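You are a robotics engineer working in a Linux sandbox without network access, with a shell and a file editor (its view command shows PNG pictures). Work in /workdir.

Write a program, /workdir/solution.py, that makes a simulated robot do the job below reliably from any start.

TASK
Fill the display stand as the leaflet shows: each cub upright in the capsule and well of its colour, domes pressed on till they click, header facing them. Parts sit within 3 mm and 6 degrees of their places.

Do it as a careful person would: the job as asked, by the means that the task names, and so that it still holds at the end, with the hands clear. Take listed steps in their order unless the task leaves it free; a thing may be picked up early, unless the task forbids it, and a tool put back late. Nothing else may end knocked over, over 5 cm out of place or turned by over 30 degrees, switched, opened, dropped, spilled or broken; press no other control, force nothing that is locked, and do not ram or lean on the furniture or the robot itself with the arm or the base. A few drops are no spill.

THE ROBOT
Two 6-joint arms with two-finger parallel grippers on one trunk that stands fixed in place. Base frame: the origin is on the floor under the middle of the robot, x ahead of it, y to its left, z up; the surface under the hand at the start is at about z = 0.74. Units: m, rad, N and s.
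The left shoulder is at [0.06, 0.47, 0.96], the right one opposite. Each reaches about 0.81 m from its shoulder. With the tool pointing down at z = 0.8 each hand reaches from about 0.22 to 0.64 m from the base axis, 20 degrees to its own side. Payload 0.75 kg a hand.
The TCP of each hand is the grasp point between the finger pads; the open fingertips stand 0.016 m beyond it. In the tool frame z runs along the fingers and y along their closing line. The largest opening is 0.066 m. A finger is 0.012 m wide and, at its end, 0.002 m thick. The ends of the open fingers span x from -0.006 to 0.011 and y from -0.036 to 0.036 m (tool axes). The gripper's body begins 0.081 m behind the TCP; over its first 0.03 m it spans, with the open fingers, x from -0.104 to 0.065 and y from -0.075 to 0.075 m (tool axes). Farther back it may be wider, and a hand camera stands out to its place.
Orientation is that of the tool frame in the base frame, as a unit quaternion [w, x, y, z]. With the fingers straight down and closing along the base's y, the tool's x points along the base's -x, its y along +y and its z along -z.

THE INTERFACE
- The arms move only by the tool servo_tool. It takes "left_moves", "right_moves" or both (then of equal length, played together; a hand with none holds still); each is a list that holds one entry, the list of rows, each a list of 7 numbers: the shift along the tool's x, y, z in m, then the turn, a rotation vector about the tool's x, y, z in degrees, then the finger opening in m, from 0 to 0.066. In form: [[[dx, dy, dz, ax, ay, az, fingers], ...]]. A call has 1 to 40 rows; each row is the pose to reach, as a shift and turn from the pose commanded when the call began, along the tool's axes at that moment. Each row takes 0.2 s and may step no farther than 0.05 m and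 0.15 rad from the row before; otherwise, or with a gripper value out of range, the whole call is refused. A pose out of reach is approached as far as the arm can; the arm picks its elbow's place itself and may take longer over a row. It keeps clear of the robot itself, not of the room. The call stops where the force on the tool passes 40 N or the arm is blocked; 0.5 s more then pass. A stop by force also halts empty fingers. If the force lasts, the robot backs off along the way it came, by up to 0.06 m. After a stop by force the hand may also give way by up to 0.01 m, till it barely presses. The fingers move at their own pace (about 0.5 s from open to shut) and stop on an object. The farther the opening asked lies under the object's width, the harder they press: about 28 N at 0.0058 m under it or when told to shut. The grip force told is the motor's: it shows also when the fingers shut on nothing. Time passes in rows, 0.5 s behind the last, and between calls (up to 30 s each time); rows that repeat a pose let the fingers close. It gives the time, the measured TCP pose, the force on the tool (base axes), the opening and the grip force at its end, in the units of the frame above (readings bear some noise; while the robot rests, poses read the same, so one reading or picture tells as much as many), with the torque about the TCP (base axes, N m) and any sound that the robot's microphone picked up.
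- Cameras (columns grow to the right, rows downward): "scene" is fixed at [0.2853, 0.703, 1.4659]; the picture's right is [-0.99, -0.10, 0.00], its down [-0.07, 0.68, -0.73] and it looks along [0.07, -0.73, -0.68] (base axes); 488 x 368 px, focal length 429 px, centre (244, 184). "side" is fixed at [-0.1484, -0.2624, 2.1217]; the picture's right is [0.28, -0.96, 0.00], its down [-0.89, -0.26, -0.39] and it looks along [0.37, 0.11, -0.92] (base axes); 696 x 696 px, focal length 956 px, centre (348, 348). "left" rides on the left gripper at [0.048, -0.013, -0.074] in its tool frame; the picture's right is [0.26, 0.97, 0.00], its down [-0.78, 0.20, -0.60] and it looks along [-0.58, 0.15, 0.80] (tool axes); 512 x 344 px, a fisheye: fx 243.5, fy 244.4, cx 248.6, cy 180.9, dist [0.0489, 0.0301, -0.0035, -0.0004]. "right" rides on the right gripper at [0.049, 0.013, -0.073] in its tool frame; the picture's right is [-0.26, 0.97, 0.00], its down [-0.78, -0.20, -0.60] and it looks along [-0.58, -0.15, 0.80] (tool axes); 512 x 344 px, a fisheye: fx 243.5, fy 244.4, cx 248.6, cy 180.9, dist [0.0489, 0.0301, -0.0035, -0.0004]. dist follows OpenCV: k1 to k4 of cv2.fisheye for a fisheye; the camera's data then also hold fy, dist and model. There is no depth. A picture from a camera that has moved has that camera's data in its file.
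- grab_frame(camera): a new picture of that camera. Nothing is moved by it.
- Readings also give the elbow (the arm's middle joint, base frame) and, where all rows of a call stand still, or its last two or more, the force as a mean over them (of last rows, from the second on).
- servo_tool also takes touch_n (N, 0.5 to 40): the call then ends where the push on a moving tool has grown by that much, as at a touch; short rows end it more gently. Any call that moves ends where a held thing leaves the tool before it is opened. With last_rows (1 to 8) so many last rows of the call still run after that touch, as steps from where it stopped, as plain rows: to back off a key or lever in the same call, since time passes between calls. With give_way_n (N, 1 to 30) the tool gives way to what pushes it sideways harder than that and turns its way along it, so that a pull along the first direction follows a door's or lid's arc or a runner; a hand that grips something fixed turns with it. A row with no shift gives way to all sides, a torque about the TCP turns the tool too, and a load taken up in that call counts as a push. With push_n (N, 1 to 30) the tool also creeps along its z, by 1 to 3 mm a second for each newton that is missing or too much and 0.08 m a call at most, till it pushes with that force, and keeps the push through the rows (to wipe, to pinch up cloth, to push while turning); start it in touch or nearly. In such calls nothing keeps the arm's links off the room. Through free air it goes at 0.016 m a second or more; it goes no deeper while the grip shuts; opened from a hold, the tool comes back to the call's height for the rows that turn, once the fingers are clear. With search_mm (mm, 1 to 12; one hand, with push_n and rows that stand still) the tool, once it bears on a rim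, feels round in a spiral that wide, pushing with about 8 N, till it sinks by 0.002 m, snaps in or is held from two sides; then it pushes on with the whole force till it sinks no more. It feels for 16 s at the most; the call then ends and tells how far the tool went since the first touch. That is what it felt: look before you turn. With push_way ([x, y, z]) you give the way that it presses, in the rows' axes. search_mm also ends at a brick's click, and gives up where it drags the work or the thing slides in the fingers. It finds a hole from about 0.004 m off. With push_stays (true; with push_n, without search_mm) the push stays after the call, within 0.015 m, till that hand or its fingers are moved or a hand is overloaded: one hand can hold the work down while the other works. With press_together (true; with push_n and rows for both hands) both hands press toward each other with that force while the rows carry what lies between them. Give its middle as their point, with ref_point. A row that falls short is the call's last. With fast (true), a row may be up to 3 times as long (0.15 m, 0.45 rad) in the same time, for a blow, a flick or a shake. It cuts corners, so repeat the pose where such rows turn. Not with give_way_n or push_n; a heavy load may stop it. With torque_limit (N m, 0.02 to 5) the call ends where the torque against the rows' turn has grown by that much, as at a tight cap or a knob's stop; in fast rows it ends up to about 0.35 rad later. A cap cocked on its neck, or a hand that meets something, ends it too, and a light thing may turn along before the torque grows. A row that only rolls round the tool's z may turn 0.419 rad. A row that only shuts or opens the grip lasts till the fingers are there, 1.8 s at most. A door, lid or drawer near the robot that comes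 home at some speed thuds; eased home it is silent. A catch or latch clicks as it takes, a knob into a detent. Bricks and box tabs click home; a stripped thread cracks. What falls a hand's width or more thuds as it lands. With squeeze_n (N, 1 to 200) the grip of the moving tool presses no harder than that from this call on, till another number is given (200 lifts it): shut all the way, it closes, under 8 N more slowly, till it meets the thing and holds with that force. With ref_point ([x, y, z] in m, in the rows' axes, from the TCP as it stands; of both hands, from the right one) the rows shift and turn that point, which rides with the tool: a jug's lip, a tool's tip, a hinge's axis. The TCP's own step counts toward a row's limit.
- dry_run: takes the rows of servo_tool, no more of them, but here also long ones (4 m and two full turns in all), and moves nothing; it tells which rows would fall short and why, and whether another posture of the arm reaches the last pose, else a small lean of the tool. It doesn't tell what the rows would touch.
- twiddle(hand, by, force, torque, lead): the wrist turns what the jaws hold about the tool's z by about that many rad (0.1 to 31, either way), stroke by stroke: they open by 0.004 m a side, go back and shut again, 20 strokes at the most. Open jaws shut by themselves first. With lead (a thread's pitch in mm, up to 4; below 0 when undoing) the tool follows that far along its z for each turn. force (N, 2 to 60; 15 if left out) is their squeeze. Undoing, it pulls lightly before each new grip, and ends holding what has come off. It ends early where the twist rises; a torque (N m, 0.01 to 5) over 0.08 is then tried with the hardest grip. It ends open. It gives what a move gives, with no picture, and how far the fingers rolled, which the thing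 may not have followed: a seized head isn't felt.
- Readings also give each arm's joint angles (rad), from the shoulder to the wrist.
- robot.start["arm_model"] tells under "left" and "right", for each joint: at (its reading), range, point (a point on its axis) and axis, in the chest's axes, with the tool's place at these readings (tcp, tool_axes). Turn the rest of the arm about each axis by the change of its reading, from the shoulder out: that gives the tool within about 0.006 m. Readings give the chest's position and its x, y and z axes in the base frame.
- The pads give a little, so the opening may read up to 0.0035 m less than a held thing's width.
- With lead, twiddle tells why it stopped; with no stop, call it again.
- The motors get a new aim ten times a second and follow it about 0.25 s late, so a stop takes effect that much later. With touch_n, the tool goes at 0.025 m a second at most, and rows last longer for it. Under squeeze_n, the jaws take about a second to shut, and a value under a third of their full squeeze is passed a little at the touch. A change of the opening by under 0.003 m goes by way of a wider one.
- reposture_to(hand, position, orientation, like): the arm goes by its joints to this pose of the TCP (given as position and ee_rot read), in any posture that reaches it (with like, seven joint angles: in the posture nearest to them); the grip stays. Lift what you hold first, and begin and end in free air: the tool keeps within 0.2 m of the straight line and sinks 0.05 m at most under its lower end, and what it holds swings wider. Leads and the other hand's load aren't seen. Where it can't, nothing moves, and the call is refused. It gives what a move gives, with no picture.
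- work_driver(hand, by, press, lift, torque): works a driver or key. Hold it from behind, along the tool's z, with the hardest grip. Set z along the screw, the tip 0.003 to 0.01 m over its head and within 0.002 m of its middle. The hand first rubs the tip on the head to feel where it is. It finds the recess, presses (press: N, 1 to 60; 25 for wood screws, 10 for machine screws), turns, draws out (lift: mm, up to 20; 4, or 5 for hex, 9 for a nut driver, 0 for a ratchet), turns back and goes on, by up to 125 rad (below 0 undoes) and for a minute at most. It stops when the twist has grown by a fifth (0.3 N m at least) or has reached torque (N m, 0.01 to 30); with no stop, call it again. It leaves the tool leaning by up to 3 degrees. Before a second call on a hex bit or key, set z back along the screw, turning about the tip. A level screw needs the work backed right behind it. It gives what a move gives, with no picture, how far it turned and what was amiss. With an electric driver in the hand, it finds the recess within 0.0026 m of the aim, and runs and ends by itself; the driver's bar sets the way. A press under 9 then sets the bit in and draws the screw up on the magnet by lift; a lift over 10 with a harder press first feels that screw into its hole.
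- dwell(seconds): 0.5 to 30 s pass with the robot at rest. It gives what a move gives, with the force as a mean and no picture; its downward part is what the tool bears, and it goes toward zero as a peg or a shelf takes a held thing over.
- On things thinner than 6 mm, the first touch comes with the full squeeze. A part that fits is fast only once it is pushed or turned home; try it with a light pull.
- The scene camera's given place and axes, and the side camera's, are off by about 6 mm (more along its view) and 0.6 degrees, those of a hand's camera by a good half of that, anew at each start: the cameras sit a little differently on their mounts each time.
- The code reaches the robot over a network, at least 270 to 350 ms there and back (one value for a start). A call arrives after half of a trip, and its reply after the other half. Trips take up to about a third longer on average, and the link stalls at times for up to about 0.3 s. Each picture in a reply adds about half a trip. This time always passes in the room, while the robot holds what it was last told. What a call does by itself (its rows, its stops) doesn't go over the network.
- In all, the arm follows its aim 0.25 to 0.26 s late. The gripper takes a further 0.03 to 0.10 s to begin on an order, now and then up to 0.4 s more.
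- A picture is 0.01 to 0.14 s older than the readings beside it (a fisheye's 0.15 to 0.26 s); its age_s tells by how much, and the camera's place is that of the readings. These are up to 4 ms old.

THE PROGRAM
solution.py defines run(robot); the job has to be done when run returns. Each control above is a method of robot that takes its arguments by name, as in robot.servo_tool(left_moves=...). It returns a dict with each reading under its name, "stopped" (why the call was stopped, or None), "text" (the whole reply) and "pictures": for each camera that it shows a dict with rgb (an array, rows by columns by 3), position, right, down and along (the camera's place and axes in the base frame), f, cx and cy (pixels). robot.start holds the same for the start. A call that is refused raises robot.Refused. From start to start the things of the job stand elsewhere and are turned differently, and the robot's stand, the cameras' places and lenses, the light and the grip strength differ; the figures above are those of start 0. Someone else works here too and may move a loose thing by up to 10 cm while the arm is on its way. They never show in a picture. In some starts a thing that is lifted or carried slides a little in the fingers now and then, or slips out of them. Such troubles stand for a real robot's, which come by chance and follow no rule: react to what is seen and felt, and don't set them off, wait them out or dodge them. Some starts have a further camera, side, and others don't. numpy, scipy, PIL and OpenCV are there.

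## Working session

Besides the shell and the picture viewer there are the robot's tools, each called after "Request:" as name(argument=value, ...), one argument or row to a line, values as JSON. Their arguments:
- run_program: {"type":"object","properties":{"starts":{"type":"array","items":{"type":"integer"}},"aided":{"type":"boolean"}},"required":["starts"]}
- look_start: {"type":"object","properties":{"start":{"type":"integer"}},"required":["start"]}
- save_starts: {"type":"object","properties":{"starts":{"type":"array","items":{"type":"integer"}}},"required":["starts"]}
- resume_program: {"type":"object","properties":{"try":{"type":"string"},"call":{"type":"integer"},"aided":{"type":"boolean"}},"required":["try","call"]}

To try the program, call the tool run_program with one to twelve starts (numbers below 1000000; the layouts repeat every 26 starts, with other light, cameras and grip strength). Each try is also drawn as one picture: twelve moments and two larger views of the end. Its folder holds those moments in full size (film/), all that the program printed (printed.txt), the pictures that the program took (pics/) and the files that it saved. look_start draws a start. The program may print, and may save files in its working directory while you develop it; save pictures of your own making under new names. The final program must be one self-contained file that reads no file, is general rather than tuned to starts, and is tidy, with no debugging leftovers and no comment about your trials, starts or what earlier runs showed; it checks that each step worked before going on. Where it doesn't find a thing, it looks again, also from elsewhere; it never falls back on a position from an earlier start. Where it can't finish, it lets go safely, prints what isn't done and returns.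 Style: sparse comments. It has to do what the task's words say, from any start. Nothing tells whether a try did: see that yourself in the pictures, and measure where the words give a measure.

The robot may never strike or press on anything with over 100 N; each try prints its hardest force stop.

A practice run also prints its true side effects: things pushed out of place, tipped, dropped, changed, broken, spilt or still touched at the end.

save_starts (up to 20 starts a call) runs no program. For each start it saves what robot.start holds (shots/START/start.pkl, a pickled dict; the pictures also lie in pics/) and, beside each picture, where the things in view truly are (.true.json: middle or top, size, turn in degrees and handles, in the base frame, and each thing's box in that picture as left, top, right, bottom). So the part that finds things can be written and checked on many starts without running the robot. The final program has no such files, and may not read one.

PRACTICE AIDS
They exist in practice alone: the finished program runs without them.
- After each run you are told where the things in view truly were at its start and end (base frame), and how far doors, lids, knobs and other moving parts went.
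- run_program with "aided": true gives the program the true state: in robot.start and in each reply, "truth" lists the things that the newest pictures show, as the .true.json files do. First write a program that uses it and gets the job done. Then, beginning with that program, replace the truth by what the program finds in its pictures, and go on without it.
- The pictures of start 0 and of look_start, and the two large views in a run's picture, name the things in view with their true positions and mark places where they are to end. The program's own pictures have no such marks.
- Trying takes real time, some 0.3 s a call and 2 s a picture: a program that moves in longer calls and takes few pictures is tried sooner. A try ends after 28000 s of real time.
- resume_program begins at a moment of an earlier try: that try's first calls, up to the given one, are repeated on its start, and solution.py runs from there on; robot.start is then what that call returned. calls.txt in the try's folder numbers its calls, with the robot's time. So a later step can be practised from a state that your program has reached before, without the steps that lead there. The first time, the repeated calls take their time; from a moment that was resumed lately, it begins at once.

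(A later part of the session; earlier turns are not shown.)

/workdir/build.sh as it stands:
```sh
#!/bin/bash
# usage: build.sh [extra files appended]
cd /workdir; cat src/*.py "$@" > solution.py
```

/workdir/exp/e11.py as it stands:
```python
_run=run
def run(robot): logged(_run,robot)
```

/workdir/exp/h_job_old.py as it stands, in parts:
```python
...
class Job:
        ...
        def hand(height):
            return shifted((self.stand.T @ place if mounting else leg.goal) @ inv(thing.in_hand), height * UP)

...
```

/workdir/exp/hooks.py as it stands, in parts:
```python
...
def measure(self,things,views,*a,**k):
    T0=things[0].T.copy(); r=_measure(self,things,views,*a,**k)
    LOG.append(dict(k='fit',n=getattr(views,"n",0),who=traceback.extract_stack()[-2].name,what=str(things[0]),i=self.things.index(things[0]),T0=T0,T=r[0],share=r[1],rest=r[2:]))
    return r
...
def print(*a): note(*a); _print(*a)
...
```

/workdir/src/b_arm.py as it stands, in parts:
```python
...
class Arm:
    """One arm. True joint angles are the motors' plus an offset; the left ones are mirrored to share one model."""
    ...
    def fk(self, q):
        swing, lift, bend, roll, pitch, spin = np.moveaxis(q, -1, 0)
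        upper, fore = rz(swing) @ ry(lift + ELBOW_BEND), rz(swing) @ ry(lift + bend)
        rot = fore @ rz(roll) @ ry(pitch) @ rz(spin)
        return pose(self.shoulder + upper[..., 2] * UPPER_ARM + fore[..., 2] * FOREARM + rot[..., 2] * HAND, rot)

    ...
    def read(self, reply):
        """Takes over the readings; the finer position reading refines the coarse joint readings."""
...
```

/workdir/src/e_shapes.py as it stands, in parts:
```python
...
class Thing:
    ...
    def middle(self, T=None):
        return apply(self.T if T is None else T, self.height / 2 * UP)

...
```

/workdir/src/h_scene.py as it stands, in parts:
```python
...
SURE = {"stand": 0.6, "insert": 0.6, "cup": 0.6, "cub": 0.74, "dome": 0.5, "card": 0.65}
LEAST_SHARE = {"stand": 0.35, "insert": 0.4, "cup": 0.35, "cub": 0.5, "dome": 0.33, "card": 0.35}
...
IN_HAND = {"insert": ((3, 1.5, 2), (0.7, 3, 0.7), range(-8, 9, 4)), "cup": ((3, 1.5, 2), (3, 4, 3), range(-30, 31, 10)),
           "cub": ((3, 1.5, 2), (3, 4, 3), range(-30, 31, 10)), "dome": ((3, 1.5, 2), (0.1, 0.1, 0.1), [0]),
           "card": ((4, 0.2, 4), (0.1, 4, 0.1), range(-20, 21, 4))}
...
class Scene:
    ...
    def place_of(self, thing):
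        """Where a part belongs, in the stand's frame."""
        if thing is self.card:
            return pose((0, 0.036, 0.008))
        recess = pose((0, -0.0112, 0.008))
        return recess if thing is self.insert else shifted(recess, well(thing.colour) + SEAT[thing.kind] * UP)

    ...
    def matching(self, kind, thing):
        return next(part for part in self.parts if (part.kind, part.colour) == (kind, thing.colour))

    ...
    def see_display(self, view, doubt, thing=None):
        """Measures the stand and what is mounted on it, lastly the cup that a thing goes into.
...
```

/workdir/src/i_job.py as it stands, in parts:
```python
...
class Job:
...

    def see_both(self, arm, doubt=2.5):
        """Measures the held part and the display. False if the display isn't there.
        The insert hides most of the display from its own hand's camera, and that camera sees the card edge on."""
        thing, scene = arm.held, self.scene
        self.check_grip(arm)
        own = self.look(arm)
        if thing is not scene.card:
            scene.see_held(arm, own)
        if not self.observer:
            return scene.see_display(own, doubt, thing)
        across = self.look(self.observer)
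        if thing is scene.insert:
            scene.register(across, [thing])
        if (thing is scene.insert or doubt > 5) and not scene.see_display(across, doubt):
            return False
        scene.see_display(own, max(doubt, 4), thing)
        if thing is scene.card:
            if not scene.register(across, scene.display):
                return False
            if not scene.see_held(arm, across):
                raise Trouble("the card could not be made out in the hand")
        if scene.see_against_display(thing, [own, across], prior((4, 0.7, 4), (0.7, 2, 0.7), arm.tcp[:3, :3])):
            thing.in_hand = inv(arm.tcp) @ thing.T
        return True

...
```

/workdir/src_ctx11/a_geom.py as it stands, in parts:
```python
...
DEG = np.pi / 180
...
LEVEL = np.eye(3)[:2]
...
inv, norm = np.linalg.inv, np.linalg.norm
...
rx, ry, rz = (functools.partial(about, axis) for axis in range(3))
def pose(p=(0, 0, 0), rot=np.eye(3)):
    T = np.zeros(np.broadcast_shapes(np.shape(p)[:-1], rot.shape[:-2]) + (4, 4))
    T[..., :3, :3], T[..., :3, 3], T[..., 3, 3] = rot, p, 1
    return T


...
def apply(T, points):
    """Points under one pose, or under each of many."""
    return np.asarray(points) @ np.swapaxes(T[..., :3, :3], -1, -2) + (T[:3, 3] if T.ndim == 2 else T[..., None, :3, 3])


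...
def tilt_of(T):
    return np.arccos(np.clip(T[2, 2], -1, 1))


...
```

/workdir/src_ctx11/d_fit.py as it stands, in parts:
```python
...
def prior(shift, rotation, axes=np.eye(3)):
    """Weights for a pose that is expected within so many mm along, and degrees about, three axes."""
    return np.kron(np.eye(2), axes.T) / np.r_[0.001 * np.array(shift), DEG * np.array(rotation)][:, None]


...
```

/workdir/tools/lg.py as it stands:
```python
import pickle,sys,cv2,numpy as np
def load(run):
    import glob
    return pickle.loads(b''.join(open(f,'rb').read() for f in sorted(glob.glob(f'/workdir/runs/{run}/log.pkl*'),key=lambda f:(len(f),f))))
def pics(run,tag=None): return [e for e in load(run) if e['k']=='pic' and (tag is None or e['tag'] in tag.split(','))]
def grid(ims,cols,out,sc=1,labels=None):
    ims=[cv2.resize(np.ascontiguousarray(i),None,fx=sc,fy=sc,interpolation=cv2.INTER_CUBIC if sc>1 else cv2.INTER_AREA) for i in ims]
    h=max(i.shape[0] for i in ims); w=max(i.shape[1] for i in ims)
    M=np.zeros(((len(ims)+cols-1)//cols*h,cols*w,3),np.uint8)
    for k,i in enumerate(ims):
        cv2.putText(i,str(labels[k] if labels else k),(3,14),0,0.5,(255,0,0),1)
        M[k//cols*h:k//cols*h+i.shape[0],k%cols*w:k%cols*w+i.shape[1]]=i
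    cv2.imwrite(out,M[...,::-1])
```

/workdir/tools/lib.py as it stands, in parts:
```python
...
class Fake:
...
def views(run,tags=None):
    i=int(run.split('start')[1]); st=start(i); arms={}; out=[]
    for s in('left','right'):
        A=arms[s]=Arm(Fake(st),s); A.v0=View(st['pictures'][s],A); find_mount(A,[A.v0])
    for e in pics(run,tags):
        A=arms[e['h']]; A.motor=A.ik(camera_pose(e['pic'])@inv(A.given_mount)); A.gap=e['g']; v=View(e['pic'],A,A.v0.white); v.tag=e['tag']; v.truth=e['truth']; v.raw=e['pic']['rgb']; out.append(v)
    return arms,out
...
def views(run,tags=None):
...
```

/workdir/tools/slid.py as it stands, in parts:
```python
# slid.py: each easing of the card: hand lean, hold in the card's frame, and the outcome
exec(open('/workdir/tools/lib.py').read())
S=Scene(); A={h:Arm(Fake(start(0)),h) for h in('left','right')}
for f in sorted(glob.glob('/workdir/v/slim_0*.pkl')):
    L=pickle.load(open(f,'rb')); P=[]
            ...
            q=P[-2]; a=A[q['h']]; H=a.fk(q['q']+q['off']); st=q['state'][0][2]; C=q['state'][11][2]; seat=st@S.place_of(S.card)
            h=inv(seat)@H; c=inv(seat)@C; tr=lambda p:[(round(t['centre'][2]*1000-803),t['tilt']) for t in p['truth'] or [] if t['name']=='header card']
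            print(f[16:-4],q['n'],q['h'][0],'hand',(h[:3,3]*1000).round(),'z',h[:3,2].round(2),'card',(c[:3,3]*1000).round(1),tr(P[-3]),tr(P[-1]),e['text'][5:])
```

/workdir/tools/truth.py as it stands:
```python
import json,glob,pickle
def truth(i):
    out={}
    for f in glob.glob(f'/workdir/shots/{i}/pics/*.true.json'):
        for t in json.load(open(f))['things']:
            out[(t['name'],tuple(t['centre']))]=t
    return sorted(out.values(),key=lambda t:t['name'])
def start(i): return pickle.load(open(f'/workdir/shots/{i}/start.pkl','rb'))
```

```bash
cd /workdir && export OMP_NUM_THREADS=1; cat > tools/slid2.py <<'E'
# slid2.py: each sink of the card: asked and missing travel, true heights, measured end offsets
exec(open('/workdir/tools/lib.py').read())
S=Scene(); A={h:Arm(Fake(start(0)),h) for h in('left','right')}; R=[]
for f in sorted(glob.glob('/workdir/v/slim_0*.pkl')):
    L=pickle.load(open(f,'rb')); P=[e for e in L if e['k']=='pic']
    for e in L:
        if e['k']=='sink' and e['what']=='card':
            b=[p for p in P if p['n']<e['n']][-2:]; a=[p for p in P if p['n']>e['n']][:3]
            tr=lambda ps:([(round(t['centre'][2]*1000-803),t['tilt']) for p in ps for t in p['truth'] or [] if t['name']=='header card']+[(-1,-1)])[0]
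            if len(a)<3: continue
            J=[g for g in L if g['k']=='fit' and g['who']=='joint' and g['n']==a[0]['n']]; J0=[g for g in L if g['k']=='fit' and g['who']=='joint' and g['n']==b[0]['n']]
            if len(J)<2 or len(J0)<2: continue
            ends=np.outer((-1,1),(0.1,0,0)); off=lambda J:1000*(apply(inv(J[0]['T']@S.place_of(S.card))@J[1]['T'],ends)-ends)
            o,o0=off(J),off(J0); i=L.index(e) if 0 else [k for k,x in enumerate(L) if x is e][0]
            nxt=next((x for x in L[i+1:] if x['k']=='sink' or x['k']=='note' and x['text'].startswith('slid')),{'k':''})
            R.append((tr(a[:2])[0],'%-12s %3d ask %4.1f miss %4.1f true %2d->%2d t%d | x %4.1f->%4.1f y %4.1f %4.1f z %4.1f %4.1f (dz before %4.1f) %s'%(f[16:-4],e['n'],-e['d0'][2]*1000,-e['d'][2]*1000,tr(b)[0],*tr(a[:2]),o0[:,0].mean(),o[:,0].mean(),*o[:,1],*o[:,2],o0[1,2]-o0[0,2],nxt['text'][5:16] if nxt['k']=='note' else 'AGAIN' if nxt['k'] else '')))
for r in sorted(R): print(r[1])
E
python3 tools/slid2.py
```

```text
040_start54  486 ask 19.2 miss -3.1 true 39->16 t0 | x -0.4->-0.9 y -0.5 -0.1 z 16.6 16.1 (dz before  0.4) [1.1 0.  0.
035_start22  118 ask 18.7 miss -2.1 true 39->18 t0 | x -0.0->-0.6 y -0.6 -1.0 z 16.7 18.1 (dz before  2.0) AGAIN
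037_start21  384 ask 19.1 miss -2.1 true 39->18 t1 | x -0.1-> 0.3 y  0.2 -0.1 z 16.2 17.7 (dz before  0.2) [ 0.9  0.1 
034_start11  407 ask 18.0 miss  0.0 true 37->19 t0 | x  0.3-> 0.5 y  0.5 -0.1 z 20.1 19.7 (dz before -0.8) [0.5 0.  0.
035_start20   97 ask 18.7 miss -0.8 true 39->19 t0 | x  0.4-> 0.1 y -0.8  0.8 z 19.5 18.6 (dz before -1.5) AGAIN
035_start20  107 ask 18.1 miss -1.4 true 38->19 t0 | x  0.0->-0.2 y -0.9  0.4 z 18.1 19.8 (dz before  0.4) AGAIN
035_start20  117 ask 17.4 miss -0.4 true 37->19 t0 | x  0.1-> 0.0 y -0.2  0.9 z 19.2 19.9 (dz before -0.3) AGAIN
035_start20  150 ask 18.3 miss -1.2 true 38->19 t0 | x  0.7-> 0.7 y -0.8 -0.4 z 18.1 19.7 (dz before -0.5) AGAIN
035_start9   150 ask 18.0 miss -1.0 true 37->19 t1 | x  0.5->-0.5 y -1.0 -0.7 z 19.3 19.1 (dz before  0.7) AGAIN
036_start18  410 ask 17.2 miss -0.7 true 37->19 t0 | x  0.2-> 0.3 y  0.3 -0.0 z 18.6 20.0 (dz before  0.4) [0.7 0.  1.
036_start20  430 ask 18.6 miss -0.8 true 38->19 t1 | x -0.2->-0.3 y  0.3 -0.3 z 18.1 19.1 (dz before  0.2) [ 0.7  0.  
036_start24  527 ask 18.4 miss -0.4 true 38->19 t1 | x -0.7->-0.6 y  0.0 -0.2 z 18.1 19.6 (dz before  0.4) [0.3 0.  0.
040_start29  437 ask 17.8 miss -0.8 true 38->19 t1 | x  0.1-> 0.5 y -1.7  0.1 z 18.5 20.1 (dz before  0.8) [0.5 0.  1.
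040_start30  487 ask 20.4 miss -0.4 true 40->19 t0 | x -0.4->-0.4 y -0.4 -0.5 z 19.5 19.4 (dz before -0.4) [ 0.7  0.  
041_start53  364 ask 18.0 miss -1.0 true 37->19 t1 | x  0.2-> 0.6 y -0.1  3.3 z 16.3 22.1 (dz before -0.4) [ 0.4  0.  
034_start9   563 ask 19.3 miss  0.3 true 39->20 t0 | x  1.1-> 0.0 y -0.5  0.0 z 19.3 19.3 (dz before -0.0) [0.7 0.  0.
035_start5   169 ask 19.0 miss -0.7 true 40->20 t0 | x  0.3-> 0.3 y -0.9 -0.7 z 19.0 17.9 (dz before -1.8) [0.7 0.1 0.
035_start9   123 ask 19.9 miss  0.4 true 39->20 t1 | x -0.2->-0.5 y -0.9 -0.6 z 21.1 20.4 (dz before -1.0) AGAIN
035_start9   142 ask 19.1 miss  0.3 true 38->20 t0 | x  0.1->-1.0 y -1.0 -0.6 z 20.7 20.3 (dz before -0.1) AGAIN
037_start38  437 ask 17.5 miss  0.6 true 38->20 t0 | x -0.5->-0.6 y  0.5 -0.0 z 19.6 19.5 (dz before  1.7) [0.5 0.  0.
038_start27  484 ask 17.4 miss -0.5 true 37->20 t1 | x -0.6->-0.2 y  0.9  2.5 z 19.0 17.0 (dz before -0.5) [ 0.3  0.  
040_start69  603 ask 18.6 miss -0.7 true 39->20 t1 | x  0.4-> 0.7 y  0.9 -0.2 z 18.8 18.0 (dz before -0.6) [ 0.2  0.  
041_start57  534 ask 19.5 miss -0.1 true 40->20 t1 | x  0.6-> 0.3 y -0.0 -0.1 z 18.7 19.6 (dz before  0.3) [ 0.6  0.9 
041_start68  462 ask 18.1 miss -0.5 true 38->20 t1 | x  0.4-> 1.0 y -0.4 -0.9 z 20.2 19.8 (dz before -0.2) [ 1.2  0.  
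041_start71  519 ask 18.0 miss -0.2 true 38->20 t1 | x  0.6->-0.3 y -0.5 -0.2 z 18.9 20.7 (dz before -0.5) [0.3 0.  0.
041_start77  472 ask 17.3 miss  0.4 true 37->20 t1 | x -0.0-> 0.0 y -0.3  0.2 z 19.6 20.0 (dz before  0.2) [0.2 0.  0.
034_start13  398 ask 17.4 miss  0.8 true 38->21 t0 | x  0.7-> 0.4 y  0.4  0.2 z 20.6 21.1 (dz before  0.9) [ 0.8  0.  
034_start14  432 ask 19.2 miss  0.7 true 39->21 t1 | x  0.6->-0.5 y  0.8  0.3 z 20.2 19.1 (dz before -1.2) [ 0.3  1.  
034_start15  408 ask 17.7 miss  1.0 true 38->21 t0 | x -0.5->-0.1 y -0.9  0.1 z 20.9 21.4 (dz before -0.1) [ 0.6  0.  
035_start22  187 ask 18.4 miss  0.6 true 39->21 t1 | x -0.6->-0.5 y -0.7 -0.1 z 19.3 20.3 (dz before  0.8) [1.3 0.  0.
035_start9   113 ask 17.3 miss  0.9 true 37->21 t0 | x  0.5->-0.9 y -0.8  0.7 z 21.4 21.5 (dz before  0.8) AGAIN
036_start5   457 ask 19.3 miss  0.1 true 40->21 t1 | x  0.2->-0.4 y -0.3 -1.6 z 18.7 19.4 (dz before  0.5) [ 0.7  0.2 
037_start17  562 ask 18.1 miss  0.4 true 39->21 t0 | x -0.8->-0.3 y  0.5 -0.3 z 18.1 18.3 (dz before -0.3) [ 0.9  0.  
038_start29  830 ask 16.1 miss  0.2 true 36->21 t1 | x -0.6->-0.0 y -0.9  0.2 z 19.6 20.9 (dz before -0.2) [1.4 0.  1.
038_start32  612 ask 18.6 miss  0.9 true 38->21 t1 | x -0.4-> 0.3 y  0.2  0.4 z 20.3 19.9 (dz before -1.1) [ 0.4  0.  
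041_start60  470 ask 16.1 miss  0.5 true 37->21 t0 | x -0.1-> 0.3 y -0.1 -0.2 z 20.2 20.7 (dz before  0.0) [0.3 0.  0.
041_start90  433 ask 17.2 miss  0.5 true 38->21 t0 | x  0.3->-0.5 y  0.5  0.0 z 20.3 20.8 (dz before  1.5) [ 0.7  0.  
035_start22  146 ask 16.6 miss  1.0 true 38->22 t0 | x -1.0->-0.7 y -0.2 -1.0 z 20.9 19.7 (dz before -0.8) AGAIN
035_start5   152 ask 19.5 miss  1.7 true 40->22 t1 | x -0.4->-0.4 y -0.0 -0.6 z 20.0 20.6 (dz before  2.6) AGAIN
040_start64  483 ask 16.6 miss  0.6 true 38->22 t0 | x -0.2->-0.8 y  0.1  0.9 z 22.5 20.1 (dz before -0.8) [0.5 0.  0.
034_start16  406 ask 18.7 miss  3.0 true 37->23 t2 | x -0.6->-0.3 y -0.7 -0.5 z 26.1 21.6 (dz before -0.7) [0.4 0.  0.
035_start5   144 ask 19.3 miss  0.2 true 40->23 t1 | x -0.0->-0.1 y -0.7  0.1 z 19.8 21.2 (dz before -0.2) AGAIN
036_start17  764 ask 14.5 miss -0.4 true 38->23 t1 | x -0.1-> 0.5 y -0.8  0.4 z 19.6 21.6 (dz before  2.8) [0.2 0.  0.
034_start15  396 ask 17.7 miss  3.5 true 38->24 t2 | x  0.4-> 1.8 y -1.4  2.6 z 21.2 26.8 (dz before -0.5) AGAIN
037_start35  488 ask 19.1 miss  2.6 true 39->24 t2 | x  0.3->-1.3 y  3.5  1.6 z 26.5 20.4 (dz before -0.3) [1.9 0.  1.
037_start46  420 ask 16.5 miss  3.1 true 37->24 t2 | x  0.8->-0.3 y  3.2  1.6 z 25.7 19.9 (dz before  0.3) [1.1 0.  0.
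038_start32  582 ask 18.5 miss  3.5 true 38->24 t2 | x  0.0-> 1.6 y -0.1  4.3 z 20.6 26.6 (dz before  0.0) AGAIN
038_start32  597 ask 19.5 miss  4.1 true 39->24 t2 | x  0.2-> 1.6 y  0.5  4.4 z 20.4 26.6 (dz before -0.2) AGAIN
040_start22  682 ask 15.9 miss  0.4 true 39->24 t0 | x  0.7->-0.1 y  0.4 -0.0 z 22.0 21.3 (dz before -1.0) [0.9 0.  1.
041_start52  510 ask 19.0 miss  3.6 true 39->24 t1 | x  0.3->-0.4 y  0.6 -0.6 z 22.5 24.6 (dz before  0.1) [0.9 0.  1.
034_start15  371 ask 18.7 miss  4.3 true 38->25 t3 | x  0.2-> 2.9 y -1.3  4.5 z 21.6 28.0 (dz before  0.6) AGAIN
034_start15  384 ask 18.0 miss  4.8 true 38->25 t2 | x  0.3-> 1.6 y -0.4  3.4 z 23.1 26.3 (dz before -0.1) AGAIN
034_start9   464 ask 17.6 miss  5.1 true 37->25 t1 | x  0.4-> 0.0 y -0.6  2.2 z 27.3 23.8 (dz before  0.7) AGAIN
035_start20   90 ask 17.6 miss  4.9 true 38->25 t1 | x  0.7->-2.0 y  2.4  1.3 z 26.5 23.6 (dz before -1.5) AGAIN
035_start20  137 ask 18.2 miss  4.5 true 38->25 t1 | x  0.5->-1.8 y  3.4  1.1 z 26.0 23.3 (dz before -0.0) AGAIN
035_start20  159 ask 17.2 miss  4.3 true 37->25 t2 | x -0.3->-2.2 y  4.5  1.4 z 25.3 22.6 (dz before -1.6) [ 1.   0.  
035_start22   92 ask 17.3 miss  3.1 true 38->25 t1 | x -0.9-> 0.7 y  0.0 -0.2 z 20.8 20.5 (dz before  0.1) AGAIN
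035_start22  104 ask 18.0 miss  4.0 true 39->25 t1 | x  0.1-> 1.3 y -0.3 -0.9 z 20.5 19.4 (dz before  1.3) AGAIN
035_start22  154 ask 18.4 miss  3.9 true 39->25 t1 | x  0.1-> 1.0 y  0.2 -0.9 z 21.1 19.3 (dz before  0.8) AGAIN
035_start5    89 ask 19.5 miss  2.6 true 40->25 t1 | x -0.1-> 0.8 y -0.6 -0.8 z 19.9 24.1 (dz before -0.6) AGAIN
035_start5    97 ask 19.8 miss  4.0 true 41->25 t1 | x -0.0-> 0.6 y -0.6 -0.5 z 22.9 25.4 (dz before -1.5) AGAIN
035_start9   158 ask 17.6 miss  5.8 true 37->25 t1 | x  0.1->-1.1 y -0.8  0.2 z 26.9 25.0 (dz before -0.1) [0.5 0.  0.
037_start23  407 ask 15.0 miss  1.9 true 38->25 t1 | x  0.1->-0.3 y  0.4  0.0 z 24.2 22.3 (dz before  0.4) [ 0.6  0.  
040_start59  430 ask 13.3 miss -0.3 true 39->25 t0 | x -0.3-> 0.4 y  0.6 -0.7 z 21.3 23.8 (dz before  2.5) [1.9 0.  2.
040_start61  420 ask 19.3 miss  4.2 true 39->25 t2 | x  0.1->-1.4 y -1.3  0.6 z 28.9 21.9 (dz before -0.0) [0.9 0.  0.
041_start57  432 ask 20.2 miss  2.9 true 40->25 t1 | x  0.1-> 1.3 y  0.1 -1.3 z 21.7 25.8 (dz before -1.2) [ 4.6 12.6 
041_start71  480 ask 17.3 miss  5.3 true 37->25 t2 | x  0.3-> 1.4 y  0.3  0.3 z 23.0 27.8 (dz before  1.1) AGAIN
041_start71  496 ask 18.1 miss  5.4 true 38->25 t2 | x -0.1-> 1.5 y  1.1  2.7 z 22.8 26.2 (dz before  0.1) [ 4.6 12.4 
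041_start74  562 ask 14.1 miss  0.6 true 38->25 t1 | x -0.5->-0.1 y  0.3 -0.9 z 22.3 21.6 (dz before -0.8) [ 2.1  0.  
034_start9   429 ask 16.9 miss  5.3 true 38->26 t1 | x  0.9->-0.4 y -1.4  2.3 z 28.5 24.2 (dz before -0.0) AGAIN
034_start9   475 ask 19.3 miss  4.8 true 39->26 t1 | x -0.0->-0.8 y -1.0  1.9 z 28.2 23.2 (dz before -1.6) AGAIN
034_start9   511 ask 18.7 miss  5.7 true 38->26 t1 | x -0.1->-0.8 y -0.5  2.5 z 28.1 24.5 (dz before  0.1) AGAIN
034_start9   531 ask 18.4 miss  5.3 true 38->26 t1 | x -0.4->-1.0 y -0.0  2.3 z 28.6 24.4 (dz before  0.8) AGAIN
035_start5   106 ask 18.2 miss  3.4 true 39->26 t1 | x  0.1-> 1.9 y -0.6  0.4 z 22.4 24.4 (dz before -0.6) AGAIN
035_start5   119 ask 15.9 miss  4.4 true 37->26 t0 | x  0.3-> 0.5 y -0.7 -0.4 z 24.3 26.2 (dz before -0.4) AGAIN
035_start9    81 ask 19.4 miss  5.9 true 39->26 t1 | x  0.3->-1.6 y -0.2 -0.4 z 27.6 24.9 (dz before -0.3) AGAIN
035_start9    96 ask 17.6 miss  6.1 true 37->26 t1 | x -0.0->-1.1 y -0.8 -0.7 z 26.9 25.5 (dz before  0.8) AGAIN
036_start5   440 ask 14.5 miss  2.1 true 37->26 t1 | x  0.5-> 0.4 y -0.8 -1.1 z 23.7 25.1 (dz before -2.1) [ 4.6 11.8 
040_start54  461 ask 17.6 miss  6.1 true 38->26 t1 | x -0.1-> 0.8 y  1.0  0.5 z 25.3 27.3 (dz before -0.6) AGAIN
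041_start57  413 ask 15.8 miss  1.9 true 39->26 t1 | x  1.0-> 1.5 y  0.3 -0.9 z 24.3 26.5 (dz before -3.4) [ 4.7 12.1 
034_start9   450 ask 18.2 miss  6.9 true 38->27 t1 | x -0.1->-1.7 y  0.1  1.4 z 29.7 25.3 (dz before -1.7) AGAIN
034_start9   499 ask 18.0 miss  7.6 true 38->27 t1 | x  0.4->-1.7 y  0.8  2.8 z 29.7 24.6 (dz before  1.3) AGAIN
034_start9   544 ask 17.4 miss  7.0 true 37->27 t1 | x -0.1->-0.5 y -1.7  1.2 z 28.2 25.8 (dz before  1.5) AGAIN
035_start22  126 ask 17.3 miss  5.4 true 38->27 t0 | x -0.4-> 1.5 y -0.1 -0.5 z 24.7 26.3 (dz before -1.0) AGAIN
040_start54  473 ask 19.2 miss  7.6 true 39->27 t1 | x -0.1-> 1.7 y  0.4  1.5 z 26.3 28.4 (dz before -0.6) AGAIN
035_start22  165 ask 16.7 miss  8.4 true 38->30 t1 | x -0.7-> 2.7 y -0.6 -0.6 z 27.4 29.7 (dz before -0.3) [ 5.2 12.2 
```

```bash
cd /workdir && export OMP_NUM_THREADS=1; cat > tools/props.py <<'E'
exec(open('/workdir/tools/lib.py').read())
S=Scene(); A={h:Arm(Fake(start(0)),h) for h in('left','right')}
for f in sorted(glob.glob('/workdir/v/slim_0*.pkl')):
    L=pickle.load(open(f,'rb')); P=[e for e in L if e['k']=='pic']; out=[]
    def near(e,w):
        p=A[e['h']].fk(e['q'])[:3,3]; c=[t for t in e['truth'] or [] if t['name'].endswith(w)]
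        return min(c,key=lambda t:norm(np.subtract(t['centre'],p)))['tilt'] if c else -1
    for i,e in enumerate(P[:-1]):
        if e['tag']=='prop_up' and P[i+1]['tag']!='prop_up': out.append('prop %d>%d'%(near(e,'cub'),near(P[i+1],'cub')))
        if e['tag']=='pick' and e.get('held') in(5,6,7):
            T=P[i-1]['state'][e['held']][2]; st=e['state'][0][2]
            if norm((T-st@S.place_of(S.things[e['held']]))[:2,3])<0.03: out.append('PICK %d(cup %d>%d)'%(near(P[i-1],'cub'),near(P[i-1],'cup'),near(e,'cup')))
    if out: print(f[16:-4],*out)
E
python3 tools/props.py; grep -n "def squared" -A12 src/*.py; cat tools/sub.py
```

```text
034_start5 PICK 23(cup 0>0)
036_start22 PICK 0(cup 0>0)
036_start24 PICK 0(cup 0>0) PICK 0(cup 0>0)
037_start17 PICK 0(cup 0>0) PICK 0(cup 0>0)
038_start27 prop 24>0 PICK 0(cup 0>0) prop 21>0 PICK 0(cup 0>0)
038_start28 prop 25>0 PICK 0(cup 0>0) prop 20>0 PICK 0(cup 0>3)
038_start29 prop 23>0 PICK 0(cup 0>4) prop 53>81 PICK 81(cup 50>26) prop 22>0 PICK 0(cup 0>0) prop 25>0 PICK 0(cup 0>0)
038_start32 prop 0>50 prop 0>49 prop 0>71 PICK 71(cup 23>27)
039_start28 prop 24>47 PICK 47(cup 0>0) prop 28>17 PICK 17(cup 0>0) PICK 0(cup 0>0) PICK 0(cup 0>0)
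039_start29 prop 25>0
039_start33 prop 25>25 prop 25>0 prop 25>15 PICK 15(cup 0>0) PICK 0(cup 0>0) prop 28>34 prop 34>48 PICK 48(cup 0>0)
040_start69 PICK 16(cup 0>0) PICK 10(cup 0>0)
041_start65 prop 30>35 prop 35>46 PICK 46(cup 0>13) prop 26>28 prop 28>42 prop 42>84 PICK 84(cup 36>20) prop 20>30 prop 30>50 PICK 50(cup 0>0)
src/g_plan.py:103:def squared(in_hand):
src/g_plan.py-104-    """A flat-sided part's pose in the hand, once the fingers have squared it."""
src/g_plan.py-105-    pad, normal = pose((0.003, 0, 0.013)), in_hand[:3, 1] * np.sign(in_hand[1, 1])
src/g_plan.py-106-    T = pad @ pose(rot=turn(np.arccos(min(normal[1], 1)) * unit(np.cross(normal, (0, 1, 0))))) @ inv(pad) @ in_hand
src/g_plan.py-107-    return shifted(T, (0, -T[1, 3], 0))
src/g_plan.py-108-
src/g_plan.py-109-
src/g_plan.py-110-def arm_blocks(arm):
src/g_plan.py-111-    """Columns round an arm's hand and forearm."""
src/g_plan.py-112-    T, q = arm.tcp, arm.motor
src/g_plan.py-113-    wrist, elbow = T[:3, 3] - HAND * T[:3, 2], arm.shoulder + UPPER_ARM * (rz(q[0]) @ ry(q[1] + ELBOW_BEND))[:, 2]
src/g_plan.py-114-    spots = [(apply(T, (0.01, 0, -0.09)), 0.09), (apply(T, (-0.07, 0, -0.11)), 0.075)]
src/g_plan.py-115-    spots += [(wrist + s * (elbow - wrist), 0.07) for s in (0, 0.3, 0.6)]
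def sub(f,*pairs):
    s=open(f).read()
    for a,b in pairs:
        assert s.count(a)==1,(f,a,s.count(a))
        s=s.replace(a,b)
    open(f,'w').write(s)
def between(f,a,b,new):
    s=open(f).read(); i=s.index(a); j=s.index(b,i) if b else len(s)
    open(f,'w').write(s[:i]+new+s[j:])
```

```bash
cd /workdir && export OMP_NUM_THREADS=1; cp -r src src_ctx12; sed -n 60,102p src/g_plan.py; sed -n 120,290p src/g_plan.py; sed -n 313,354p src/g_plan.py
```

```text
    """Grows as joints near their limits, and near poses at which the arm has fallen short."""
    slack = arm.slack(hands)
    cost = np.where(slack < -1, HOPELESS * (1 - 0.07 * slack), 2 * np.exp(-1.12 * np.maximum(slack, -1)))
    for T in arm.failed:
        cost = cost + 8 * np.exp(-(((hands - T) * (3, 3, 3, 18)) ** 2).sum((-1, -2)))
    return cost


def hidden(points, eye, blocks):
    """Which points lie behind or inside blocks."""
    facing = np.arctan2(eye[1] - blocks[:, 1], eye[0] - blocks[:, 0])
    blocks = np.c_[blocks[:, :2], np.where(blocks[:, 5] > 0, facing, blocks[:, 2]), blocks[:, 3:]]
    half = blocks[:, 3:5] + blocks[:, 5:6] * (0.8, 1)
    low, high = np.c_[-half, blocks[:, 6]], np.c_[half, blocks[:, 7]]
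    start, end = (np.stack(np.broadcast_arrays(*in_blocks(p, blocks)), -1) for p in (points, eye[None]))
    a, b = (low - start) / (end - start + 1e-12), (high - start) / (end - start + 1e-12)
    enter, leave = np.minimum(a, b).max(-1), np.maximum(a, b).min(-1)
    return ((enter < leave) & (leave > 0.01) & (enter < 1)).any(-1)


@functools.lru_cache(None)
def holds(kind):
    """Hand poses in a part's frame, by way of holding and heading, as it is picked and once the fingers have squared it,
    and how awkward each is. A small part is best held under the camera, and a cub by its face and the back of its head."""
    height, depth = PINCH[kind][:2]
    long = kind in LONG
    headings = np.arange(0, 360, 180 if long else 10) * DEG
    leans = np.arange(-45, {"card": 76, "cub": 106}.get(kind, 61), 5 if long else 7.5) * DEG
    places = {"insert": (0, -0.015, 0.015), "card": np.arange(-0.09, 0.091, 0.015)}.get(kind, (0,))
    skews = (0, -5, 5, -10, 10, -15, 15, -20, 20, -27, 27) if kind == "card" else (0,)
    best_lean, give = {"cub": (-24, 30), "dome": (-10, 40), "cup": (-5, 45), "insert": (-10, 35), "card": (0, 45)}[kind]
    picking, holding, awkward = [], [], []
    for lean, x, skew in itertools.product(leans, places, skews):
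        side = np.sin(lean)
        beyond = (depth - 0.0049 * abs(side) + 0.003 * side ** 2) / max(np.cos(lean), 0.25 if long else 0.6)
        pad = np.array([0.0034 + 0.003 * side, 0, max(0.0164 - beyond, 0.006)])
        for hands, rot in ((picking, rx(skew * DEG) @ pointing(headings, lean)), (holding, pointing(headings, lean))):
            hands.append(pose((x, 0, height) - rot @ pad, rot))
        awkward.append(((lean / DEG - best_lean) / give) ** 2 + (x / (0.07 if kind == "card" else 0.015)) ** 2 + (skew / 5) ** 2)
    across = np.minimum((np.sin(headings) / 0.15) ** 2, 2.5) + 2.5 * np.minimum((np.sin(2 * headings) / 0.5) ** 2, 1)
    return np.array(picking), np.array(holding), np.array(awkward)[:, None] + across * (kind == "cub")


    """Which hand poses are the cheapest, leaving out those that are alike."""
    chosen, costs = [], np.array(costs, float)
    while len(chosen) < 160 and costs.min() < np.inf:
        chosen.append(costs.argmin())
        costs[norm((hands - hands[chosen[-1]]) * (0.7, 0.7, 0.7, 9), axis=(1, 2)) < 0.2] = np.inf
    return chosen


class Leg:
    """One pick and place by one arm."""

    def __init__(self, cost, arm, hold, goal):
        self.cost, self.arm, self.hold, self.goal = cost, arm, hold, goal


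def cheapest(legs):
    return min(legs, key=lambda leg: leg.cost)


class Planner:
    def __init__(self, arms, scene):
        self.arms, self.scene = arms, scene

    def blocks(self, thing=None, T=None):
        """Everything but a thing and, if it stands at T, the capsule that it is part of."""
        others = [other for other in self.scene.things if other.T is not None and other is not thing]
        if T is not None and thing.kind in CLOUDS:
            others = [other for other in others
                      if other.kind not in CLOUDS or norm((other.middle() - thing.middle(T))[:2]) > 0.02]
        return np.concatenate([TRUNK] + [other.blocks() for other in others])

    def efforts(self, thing, T, hands, blocks=None):
        """For each arm, the cost of standing and hovering at hand poses with a thing at T."""
        costs = np.array([np.maximum(straining(arm, hands), straining(arm, shifted(hands, 1.2 * HOVER * UP)))
                          + PASSING_COST * (arm.held not in (None, thing)) for arm in self.arms])
        costs += (hands[..., 2, 1] / 0.15) ** 2 * (thing.kind != "card")
        costs += HOPELESS * ((hands[..., 2, :3] @ BODY.T).min(-1) + hands[..., 2, 3] < TABLE + 0.004)
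        worth = costs.min(0) < HOPELESS
        costs[:, ~worth] += 30 * HOPELESS
        if blocks is not None and worth.any():
            costs[:, worth] += (crowding(hands[worth], fingers(PINCH[thing.kind][3]), blocks)
                                + crowding(hands[worth], BODY, np.r_[blocks, thing.blocks(T)]))
        return costs

    def ends(self, thing, T, blocks=None):
        hands, T = holds(thing.kind)[T is not thing.T], shifted(T, max(TABLE - thing.lowest(T), 0) * UP)
        return self.efforts(thing, T, T @ hands, blocks)

    def effort_at(self, arm, goal):
        """The cost of putting a thing down as it is held."""
        hands = goal[None] @ inv(arm.held.in_hand)
        return self.efforts(arm.held, goal, hands, self.blocks(arm.held))[self.arms.index(arm), 0]

    def best_leg(self, thing, pick, place, goal):
        hands, _, awkward = holds(thing.kind)
        free = thing.kind in ROUND
        total = pick + awkward + (place.min(-1, keepdims=True) if free else place)
        arm, way, heading = np.unravel_index(total.argmin(), total.shape)
        if free:
            goal = goal @ hands[way, place[arm, way].argmin()] @ inv(hands[way, heading])
        return Leg(total.min(), self.arms[arm], hands[way, heading], goal)

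    def free_spots(self, thing):
        """Bare places on the table, with what each costs."""
        spots = flat(0, 0)[None].repeat(27 * 61, 0)
        spots[:, :2, 3] = np.mgrid[0.25:0.515:0.01, -0.3:0.305:0.01].reshape(2, -1).T
        off_table = [(0, 0, 0, self.scene.edge + 0.015, 1, 0, 0, TABLE + 0.016)]
        blocks = np.concatenate([self.blocks(thing), off_table]
                                + [tray.footprint() for tray in self.scene.trays if tray.T is not None])
        room = room_beside(spots[:, :3, 3], blocks).min(1)
        chosen = []
        for k in np.argsort(-room):
            if room[k] > min(thing.reach, 0.027) + 0.02 and all(norm(spots[k] - spots[j]) > 0.035 for j in chosen):
                chosen.append(k)
        return spots[chosen], blocks

    def handover(self, card, k, gives, giving, place):
        """The best way for arm k, with one of some holds at their costs, to hand the card to the other arm,
        each wrist keeping to its own side. Returns the cost, which hold it is, the card's pose in the air and the other arm's hold."""
        _, takes, awkward = holds(card.kind)
        spots = np.array([flat(x, y, yaw * DEG, 0.83) for x in (0.3, 0.36, 0.42) for y in (-0.08, 0, 0.08)
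                          for yaw in range(0, 360, 15)])
        profile, sides = np.unique(np.r_[fingers(0)[::4], BODY] * (1, 0, 1), axis=0), []
        for arm, hands, costs in ((self.arms[k], gives, giving), (self.arms[1 - k], takes, place[1 - k] + awkward)):
            hands, costs = hands.reshape(-1, 4, 4), np.ravel(costs)
            chosen = varied(hands, costs)
            in_air = spots[:, None] @ hands[chosen]
            strain = (straining(arm, in_air) + straining(arm, in_air @ STAND_OFF)) / 2
            sides.append((chosen, costs[chosen] + strain, apply(hands[chosen], np.r_[profile, apply(STAND_OFF, profile)]),
                          arm.sign * (in_air[..., 1, 3] - HAND * in_air[..., 1, 2])))
        (given, giving, giver, giver_aside), (taken, taking, taker, taker_aside) = sides
        room = np.array([[cdist(a, b).min() for b in taker] for a in giver])
        total = giving[:, :, None] + taking[:, None] + 20 * np.exp(-(room - 0.03) / 0.01)
        total += 20 * np.exp(-(giver_aside[:, :, None] + taker_aside[:, None] - 0.12) / 0.03)
        total += crowding(spots, card.hull(), self.blocks(card), 0.012)[:, None, None]
        spot, i, j = np.unravel_index(total.argmin(), total.shape)
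        return total.min(), given[i], spots[spot], takes.reshape(-1, 4, 4)[taken[j]]

    def passing(self, arm, goal):
        """Where an arm best holds out the card, and how the other best takes it: if it can, so as to mount it."""
        card = arm.held
        place = self.ends(card, goal, self.blocks(card))
        return self.handover(card, self.arms.index(arm), inv(card.in_hand), 0, np.minimum(place, place.min() + 15))[2:]

    def relay(self, thing, pick, place, rest=np.eye(4)):
        """The best leg to a free spot, on which the thing rests in a given way, and from which it goes on."""
        (spots, taken), blocks = self.free_spots(thing), self.blocks(thing)

        def by_way_of(spot, blocks=None):
            there = self.ends(thing, spot @ rest, blocks)
            leg = self.best_leg(thing, pick, there, spot @ rest)
            leg.cost += RELAY_COST + self.best_leg(thing, there, place, spot).cost
            leg.cost += norm(spot[:3, 3] - thing.T[:3, 3]) + crowding(spot, thing.hull() + 0.004 * UP, taken, 0.004)
            return leg

        yaws = [0] if thing.kind in ROUND else range(0, 360, 20)
        spots = sorted((T for spot in spots for T in turned(spot, yaws)), key=lambda spot: by_way_of(spot).cost)
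        return cheapest(by_way_of(spot, blocks) for spot in spots[:12] + spots[12:120:9])

    def next_leg(self, thing, goal):
        """The move that takes a thing to its goal or, if that is easier or it isn't due, to where it can get there from.
        A lying cub may have to be turned on the table before it can be stood up."""
        pick, place = (self.ends(thing, T, self.blocks(thing, T)) for T in (thing.T, goal))
        if thing.kind == "cub":
            place += 2 * holds("cub")[2]
        legs = [self.best_leg(thing, pick, place, goal)] * (not self.scene.before(thing))
        if legs and legs[0].cost < RELAY_COST + pick.min() + place.min():
            return legs[0]
        if thing.kind == "card":
            picking, holding, awkward = holds(thing.kind)
            for k, arm in enumerate(self.arms):
                cost, way, spot, _ = self.handover(thing, k, holding, pick[k] + awkward, place)
                legs.append(Leg(RELAY_COST + cost, arm, picking.reshape(-1, 4, 4)[way], spot))
        else:
            legs.append(self.relay(thing, pick, place))
        if thing.kind == "cub" and tilt_of(thing.T) > 60 * DEG:
            standing = RELAY_COST + self.ends(thing, flat(0.45, 0.2), TRUNK).min((0, 2), keepdims=True)
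            rest = inv(flat(*thing.middle()[:2])) @ thing.resting(thing.T[:3, :3], TABLE)
            legs.append(self.relay(thing, pick, standing, rest))
        return cheapest(legs)

    def behind_card(self, thing):
        """True if a part can be got at only with the card out of the way."""
        rest = [other.blocks() for other in self.scene.things
                if other.T is not None and other not in (thing, self.scene.card)]
        blocked, free = (self.ends(thing, thing.T, blocks).min()
                         for blocks in (self.blocks(thing), np.concatenate([TRUNK] + rest)))
        return blocked > free + 3 * HOPELESS

    def hemmed_in(self, thing):
        """True if a loose part will be much harder to pick once the parts before it are mounted."""
        if thing.T is None or thing.mounted or thing.kind not in CLOUDS:
            return False
        before = self.scene.before(thing)
        later = [other.blocks(self.scene.goal_of(other) if other in before else None)
                 for other in self.scene.things if other.T is not None and other is not thing]
        now, then = (self.ends(thing, thing.T, blocks).min()
                     for blocks in (self.blocks(thing), np.concatenate([TRUNK] + later)))
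        return then > 1.5 * now + 6

    def push_for(self, thing, leg):
        """The shift that a long part needs away from the trunk, as far as there is room, for a hand to fit over it."""
        away = unit(thing.T[:3, 1] * (1, 1, 0)) * np.sign(thing.T[0, 1])
        lack = TRUNK[0, 3] + 0.008 - apply(leg.arm.as_read(thing.T @ leg.hold), BODY)[:, 0].min()
        blocks = self.blocks(thing)[len(TRUNK):]
        for shift in np.arange(lack, 0.011, -0.002):
            if room_beside(apply(shifted(thing.T, shift * away), thing.hull()), blocks).min() > 0.01:
                return shift * away
        return None

    def prop_for(self, cub):
    def parking(self, arm):
        """Where a hand waits beside the work, with what it holds upright."""
        if not arm.held:
            return pose((0.26, 0.5 * arm.sign, 1.03), pointing(0.0))
        spots = np.array([flat(x, 0.5 * arm.sign, yaw * DEG, 0.93) for x in (0.28, 0.34, 0.4) for yaw in range(0, 360, 15)])
        hands = spots @ inv(arm.held.in_hand)
        return hands[np.argmin(straining(arm, hands) + self.nearness(arm, hands) + 5 * spots[:, 0, 3]
                               + 0.1 * np.abs(arm.ik(hands)[:, 5] - arm.motor[5]))]

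    def vantage(self, arm, point, distance, dislike):
        """A pose from which the hand's camera looks at a point. dislike prices the directions of view."""
        leans, headings = np.meshgrid(np.arange(-42.5, 56, 7.5) * DEG, np.arange(0, 360, 10) * DEG)
        rot = pointing(headings.ravel(), leans.ravel())
        aims = rot @ AIM
        hands = pose(point - distance * aims - rot @ arm.mount[:3, 3], rot)
        cost = straining(arm, hands) + self.nearness(arm, hands) + dislike(aims) + (arm.ik(hands)[:, 5] / 2.5) ** 2
        return hands[cost.argmin()], cost.min()

    def obstacles(self, arm):
        return np.r_[self.blocks(arm.held), arm_blocks(arm.other)]

    def outline(self, arm, opening=0):
        """Points on the hand and on what it holds."""
        points = np.r_[fingers(max(opening, arm.gap)), BODY]
        return np.r_[points, apply(arm.held.in_hand, arm.held.hull())] if arm.held else points

    def route(self, arm, goal, opening):
        """Poses that lead to a goal by the lowest path that keeps well clear of everything."""
        points, blocks = self.outline(arm, opening), self.obstacles(arm)
        ends, paths = np.array([arm.polar(arm.tcp), arm.polar(goal)]), []
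        for rise, back, lean in itertools.product((0, 0.02, 0.04, 0.07, 0.1, 0.14, 0.19), (0, 0.05, 0.12), (1, 0.2)):
            over = ends.copy()
            over[:, 2] = np.maximum(ends[:, 2], ends[:, 2].min() + rise)
            over[:, 0] = np.minimum(over[:, 0], np.sqrt(0.575 ** 2 - (over[:, 2] + HAND * np.cos(over[:, 4])
                                                                      - arm.shoulder[2]) ** 2))
            over[:, 0] = np.where(over[:, 2] > ends[:, 2], over[:, 0], ends[:, 0])
            inner = np.c_[np.minimum(over[:, 0], over[:, 0].max() - back), over[:, 1:4], lean * over[:, 4:]]
            stations = [ends[0], over[0], inner[0], inner[1], over[1], ends[1]]
            poses = arm.sweep(stations, 0.02)
            cost = crowding(poses, points, blocks, 0.012).mean() + 0.3 * straining(arm, poses).mean()
            paths.append((cost + 4 * rise + 3 * back - 0.5 * lean, stations))
        return arm.sweep(min(paths, key=lambda path: path[0])[1])
```

```bash
cd /workdir && export OMP_NUM_THREADS=1; cat > tools/replay_held.py <<'E'
# replay_held.py RUN...: see_held over each carried cub's pictures with other priors; estimated against true tilt
exec(open('/workdir/tools/lib.py').read())
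def see(S,thing,hand,view,var):
    shifts,turns,slides=IN_HAND['cub']; weights=firm=prior(shifts,turns,hand[:3,:3])
    if var:
        axes=np.c_[np.cross(hand[:3,1],thing.T[:3,2]),hand[:3,1],thing.T[:3,2]]
        firm=np.r_[weights[:3],prior(shifts,var,axes)[3:]]; weights=np.r_[weights[:3],prior(shifts,(var[0],4,4),axes)[3:]]
    T,share=S.measure([thing],view,firm)
    if share<SURE['cub']:
        pad=pose((0.003,0,0.013))
        slid=[hand@pad@pose((0,0,z),ry(a*DEG))@inv(hand@pad)@thing.T for z in(0,0.004) for a in slides]
        T,share=max((T,share),S.measure([thing],view,weights/1.5,slid,0.0075,LEVEL),key=lambda r:r[1]+0.1*(r[0] is T))
    return (T if share>LEAST_SHARE['cub'] else thing.T),share
R=[]
for run in sys.argv[2:]:
    L=load(run); arms,V=views(run); P=[e for e in L if e['k']=='pic']; sinks=[s['n'] for s in L if s['k']=='sink']
    for i,e in enumerate(P):
        if e['tag']=='pick' and e.get('held') in(5,6,7) and tilt_of(P[i-1]['state'][e['held']][2])<4*DEG:
            end=min([s for s in sinks if s>e['n']]+[9999]); J=[]
            for j in range(i,len(P)):
                if P[j].get('held')!=e['held'] or P[j]['n']>end: break
                if P[j]['h']==e['h'] and P[j]['tag'] in('pick','see_both'): J.append(j)
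            if len(J)<3: continue
            row=[]
            for var in (None,(0.15,4,4),(0.15,0.7,4),(0.15,0.15,4)):
                ih=None
                for j in J:
                    q,v=P[j],V[j]; v.arm.offset=q['off']; S=Scene()
                    for t,s in zip(S.things,q['state']): t.T,t.mounted=s[2],bool(s[3])
                    th=S.things[e['held']]; H=v.arm.fk(q['q']+q['off'])
                    if ih is not None: th.T=H@ih
                    T,sh=see(S,th,H,v,var); ih=inv(H)@T
                tr=[t for t in q['truth'] if t['name']==str(th)]
                if not tr: break
                S.see_display(v,2.5,th); cup=S.matching('cup',th); th.T=T
                tc=min([t for t in q['truth'] if t['name'].endswith('cup')],key=lambda t:norm(np.subtract(t['centre'],tr[0]['centre'])))
                d=1000*((th.middle()-cup.middle())-np.subtract(tr[0]['centre'],tc['centre']))
                row+=[tilt_of(T)/DEG,sh,norm(d[:2])]
            if row: R.append((run,e['n'],th.colour,tr[0]['tilt'],*row))
pickle.dump(R,open('/workdir/v/rh%s.pkl'%sys.argv[1],'wb'))
E
./build.sh exp/hooks.py exp/e11.py
(python3 tools/replay_held.py a 041_start65 040_start22 041_start52 041_start53 041_start57 040_start29 041_start90 & python3 tools/replay_held.py b 040_start69 041_start60 041_start68 041_start71 041_start74 041_start77 040_start59; wait); python3 -c "
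import pickle,numpy as np
R=sum((pickle.load(open('v/rh%s.pkl'%k,'rb')) for k in 'ab'),[])
for r in R:
    if max(abs(r[k]-r[3]) for k in(4,7,10,13))>1.8 or r[3]>2: print(r[0],r[1],r[2][0],'true',r[3],' | '.join('%.1f %.2f %.1f'%r[k:k+3] for k in(4,7,10,13)))
a=np.array([r[3:] for r in R]); print(len(a))
for k in(1,4,7,10): print('err %.2f share %.3f xy %.2f max %.1f'%(np.abs(a[:,k]-a[:,0]).mean(),a[:,k+1].mean(),a[:,k+2].mean(),a[:,k+2].max()))
"
```

```text
041_start65 197 p true 5 1.5 0.69 2.1 | 4.1 0.70 1.1 | 4.1 0.70 1.0 | 4.1 0.69 1.1
041_start65 237 b true 4 1.2 0.75 2.0 | 3.5 0.64 1.2 | 3.6 0.65 1.2 | 3.6 0.64 1.1
041_start65 407 b true 4 0.6 0.77 1.7 | 4.1 0.68 0.9 | 4.1 0.67 0.9 | 4.1 0.67 0.9
041_start65 552 b true 5 0.6 0.73 2.6 | 4.2 0.62 1.9 | 4.5 0.59 1.7 | 3.9 0.62 2.4
040_start22 339 b true 3 2.4 0.82 2.0 | 3.1 0.68 0.8 | 2.2 0.60 0.9 | 2.2 0.62 0.9
040_start22 398 b true 4 1.1 0.76 2.3 | 3.3 0.68 1.6 | 3.3 0.68 1.6 | 3.3 0.68 1.6
040_start22 462 y true 5 0.9 0.78 1.3 | 3.3 0.74 1.4 | 3.4 0.74 1.5 | 3.9 0.67 1.8
041_start52 264 b true 4 1.6 0.50 2.2 | 5.4 0.60 0.8 | 4.0 0.56 0.9 | 3.6 0.53 0.9
041_start52 338 y true 6 1.7 0.68 2.1 | 4.6 0.69 1.7 | 4.9 0.69 1.5 | 5.1 0.69 1.4
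041_start53 171 p true 3 0.9 0.82 1.3 | 3.2 0.79 0.8 | 3.2 0.78 0.8 | 3.2 0.78 0.8
041_start57 227 b true 3 1.2 0.86 1.4 | 2.4 0.80 1.4 | 2.4 0.80 1.3 | 2.4 0.78 1.3
041_start57 259 y true 5 2.0 0.77 1.5 | 4.2 0.75 1.2 | 4.1 0.75 1.2 | 4.2 0.75 1.2
040_start29 215 p true 2 1.6 0.85 1.1 | 3.0 0.81 0.6 | 3.4 0.81 0.7 | 4.0 0.80 0.8
040_start29 283 y true 3 0.5 0.86 0.7 | 1.2 0.85 0.8 | 1.2 0.85 0.7 | 1.5 0.83 0.6
041_start90 290 y true 2 0.5 0.77 2.2 | 3.5 0.74 1.6 | 3.4 0.74 1.6 | 3.9 0.74 1.4
040_start69 293 b true 3 1.4 0.78 2.6 | 2.0 0.66 2.0 | 2.0 0.68 2.1 | 2.3 0.62 2.1
041_start60 301 y true 1 0.2 0.87 2.1 | 5.4 0.69 0.7 | 4.9 0.67 1.0 | 4.8 0.65 1.2
041_start68 245 b true 1 0.6 0.65 1.2 | 2.6 0.68 0.4 | 5.4 0.62 1.0 | 6.7 0.59 1.3
041_start68 278 y true 1 1.3 0.70 1.1 | 3.0 0.58 1.0 | 2.8 0.59 1.4 | 2.8 0.58 1.4
041_start71 191 p true 3 0.5 0.74 1.8 | 1.7 0.73 1.5 | 1.7 0.73 1.6 | 2.1 0.71 1.6
041_start74 366 y true 4 1.5 0.71 1.2 | 4.8 0.68 0.5 | 3.3 0.67 0.9 | 4.5 0.68 0.6
040_start59 223 b true 3 1.4 0.80 2.6 | 3.0 0.77 2.1 | 3.0 0.77 2.1 | 3.3 0.73 2.2
44
err 1.49 share 0.774 xy 1.47 max 2.6
err 0.77 share 0.742 xy 1.16 max 2.1
err 0.79 share 0.737 xy 1.20 max 2.1
err 0.78 share 0.730 xy 1.23 max 2.4
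```

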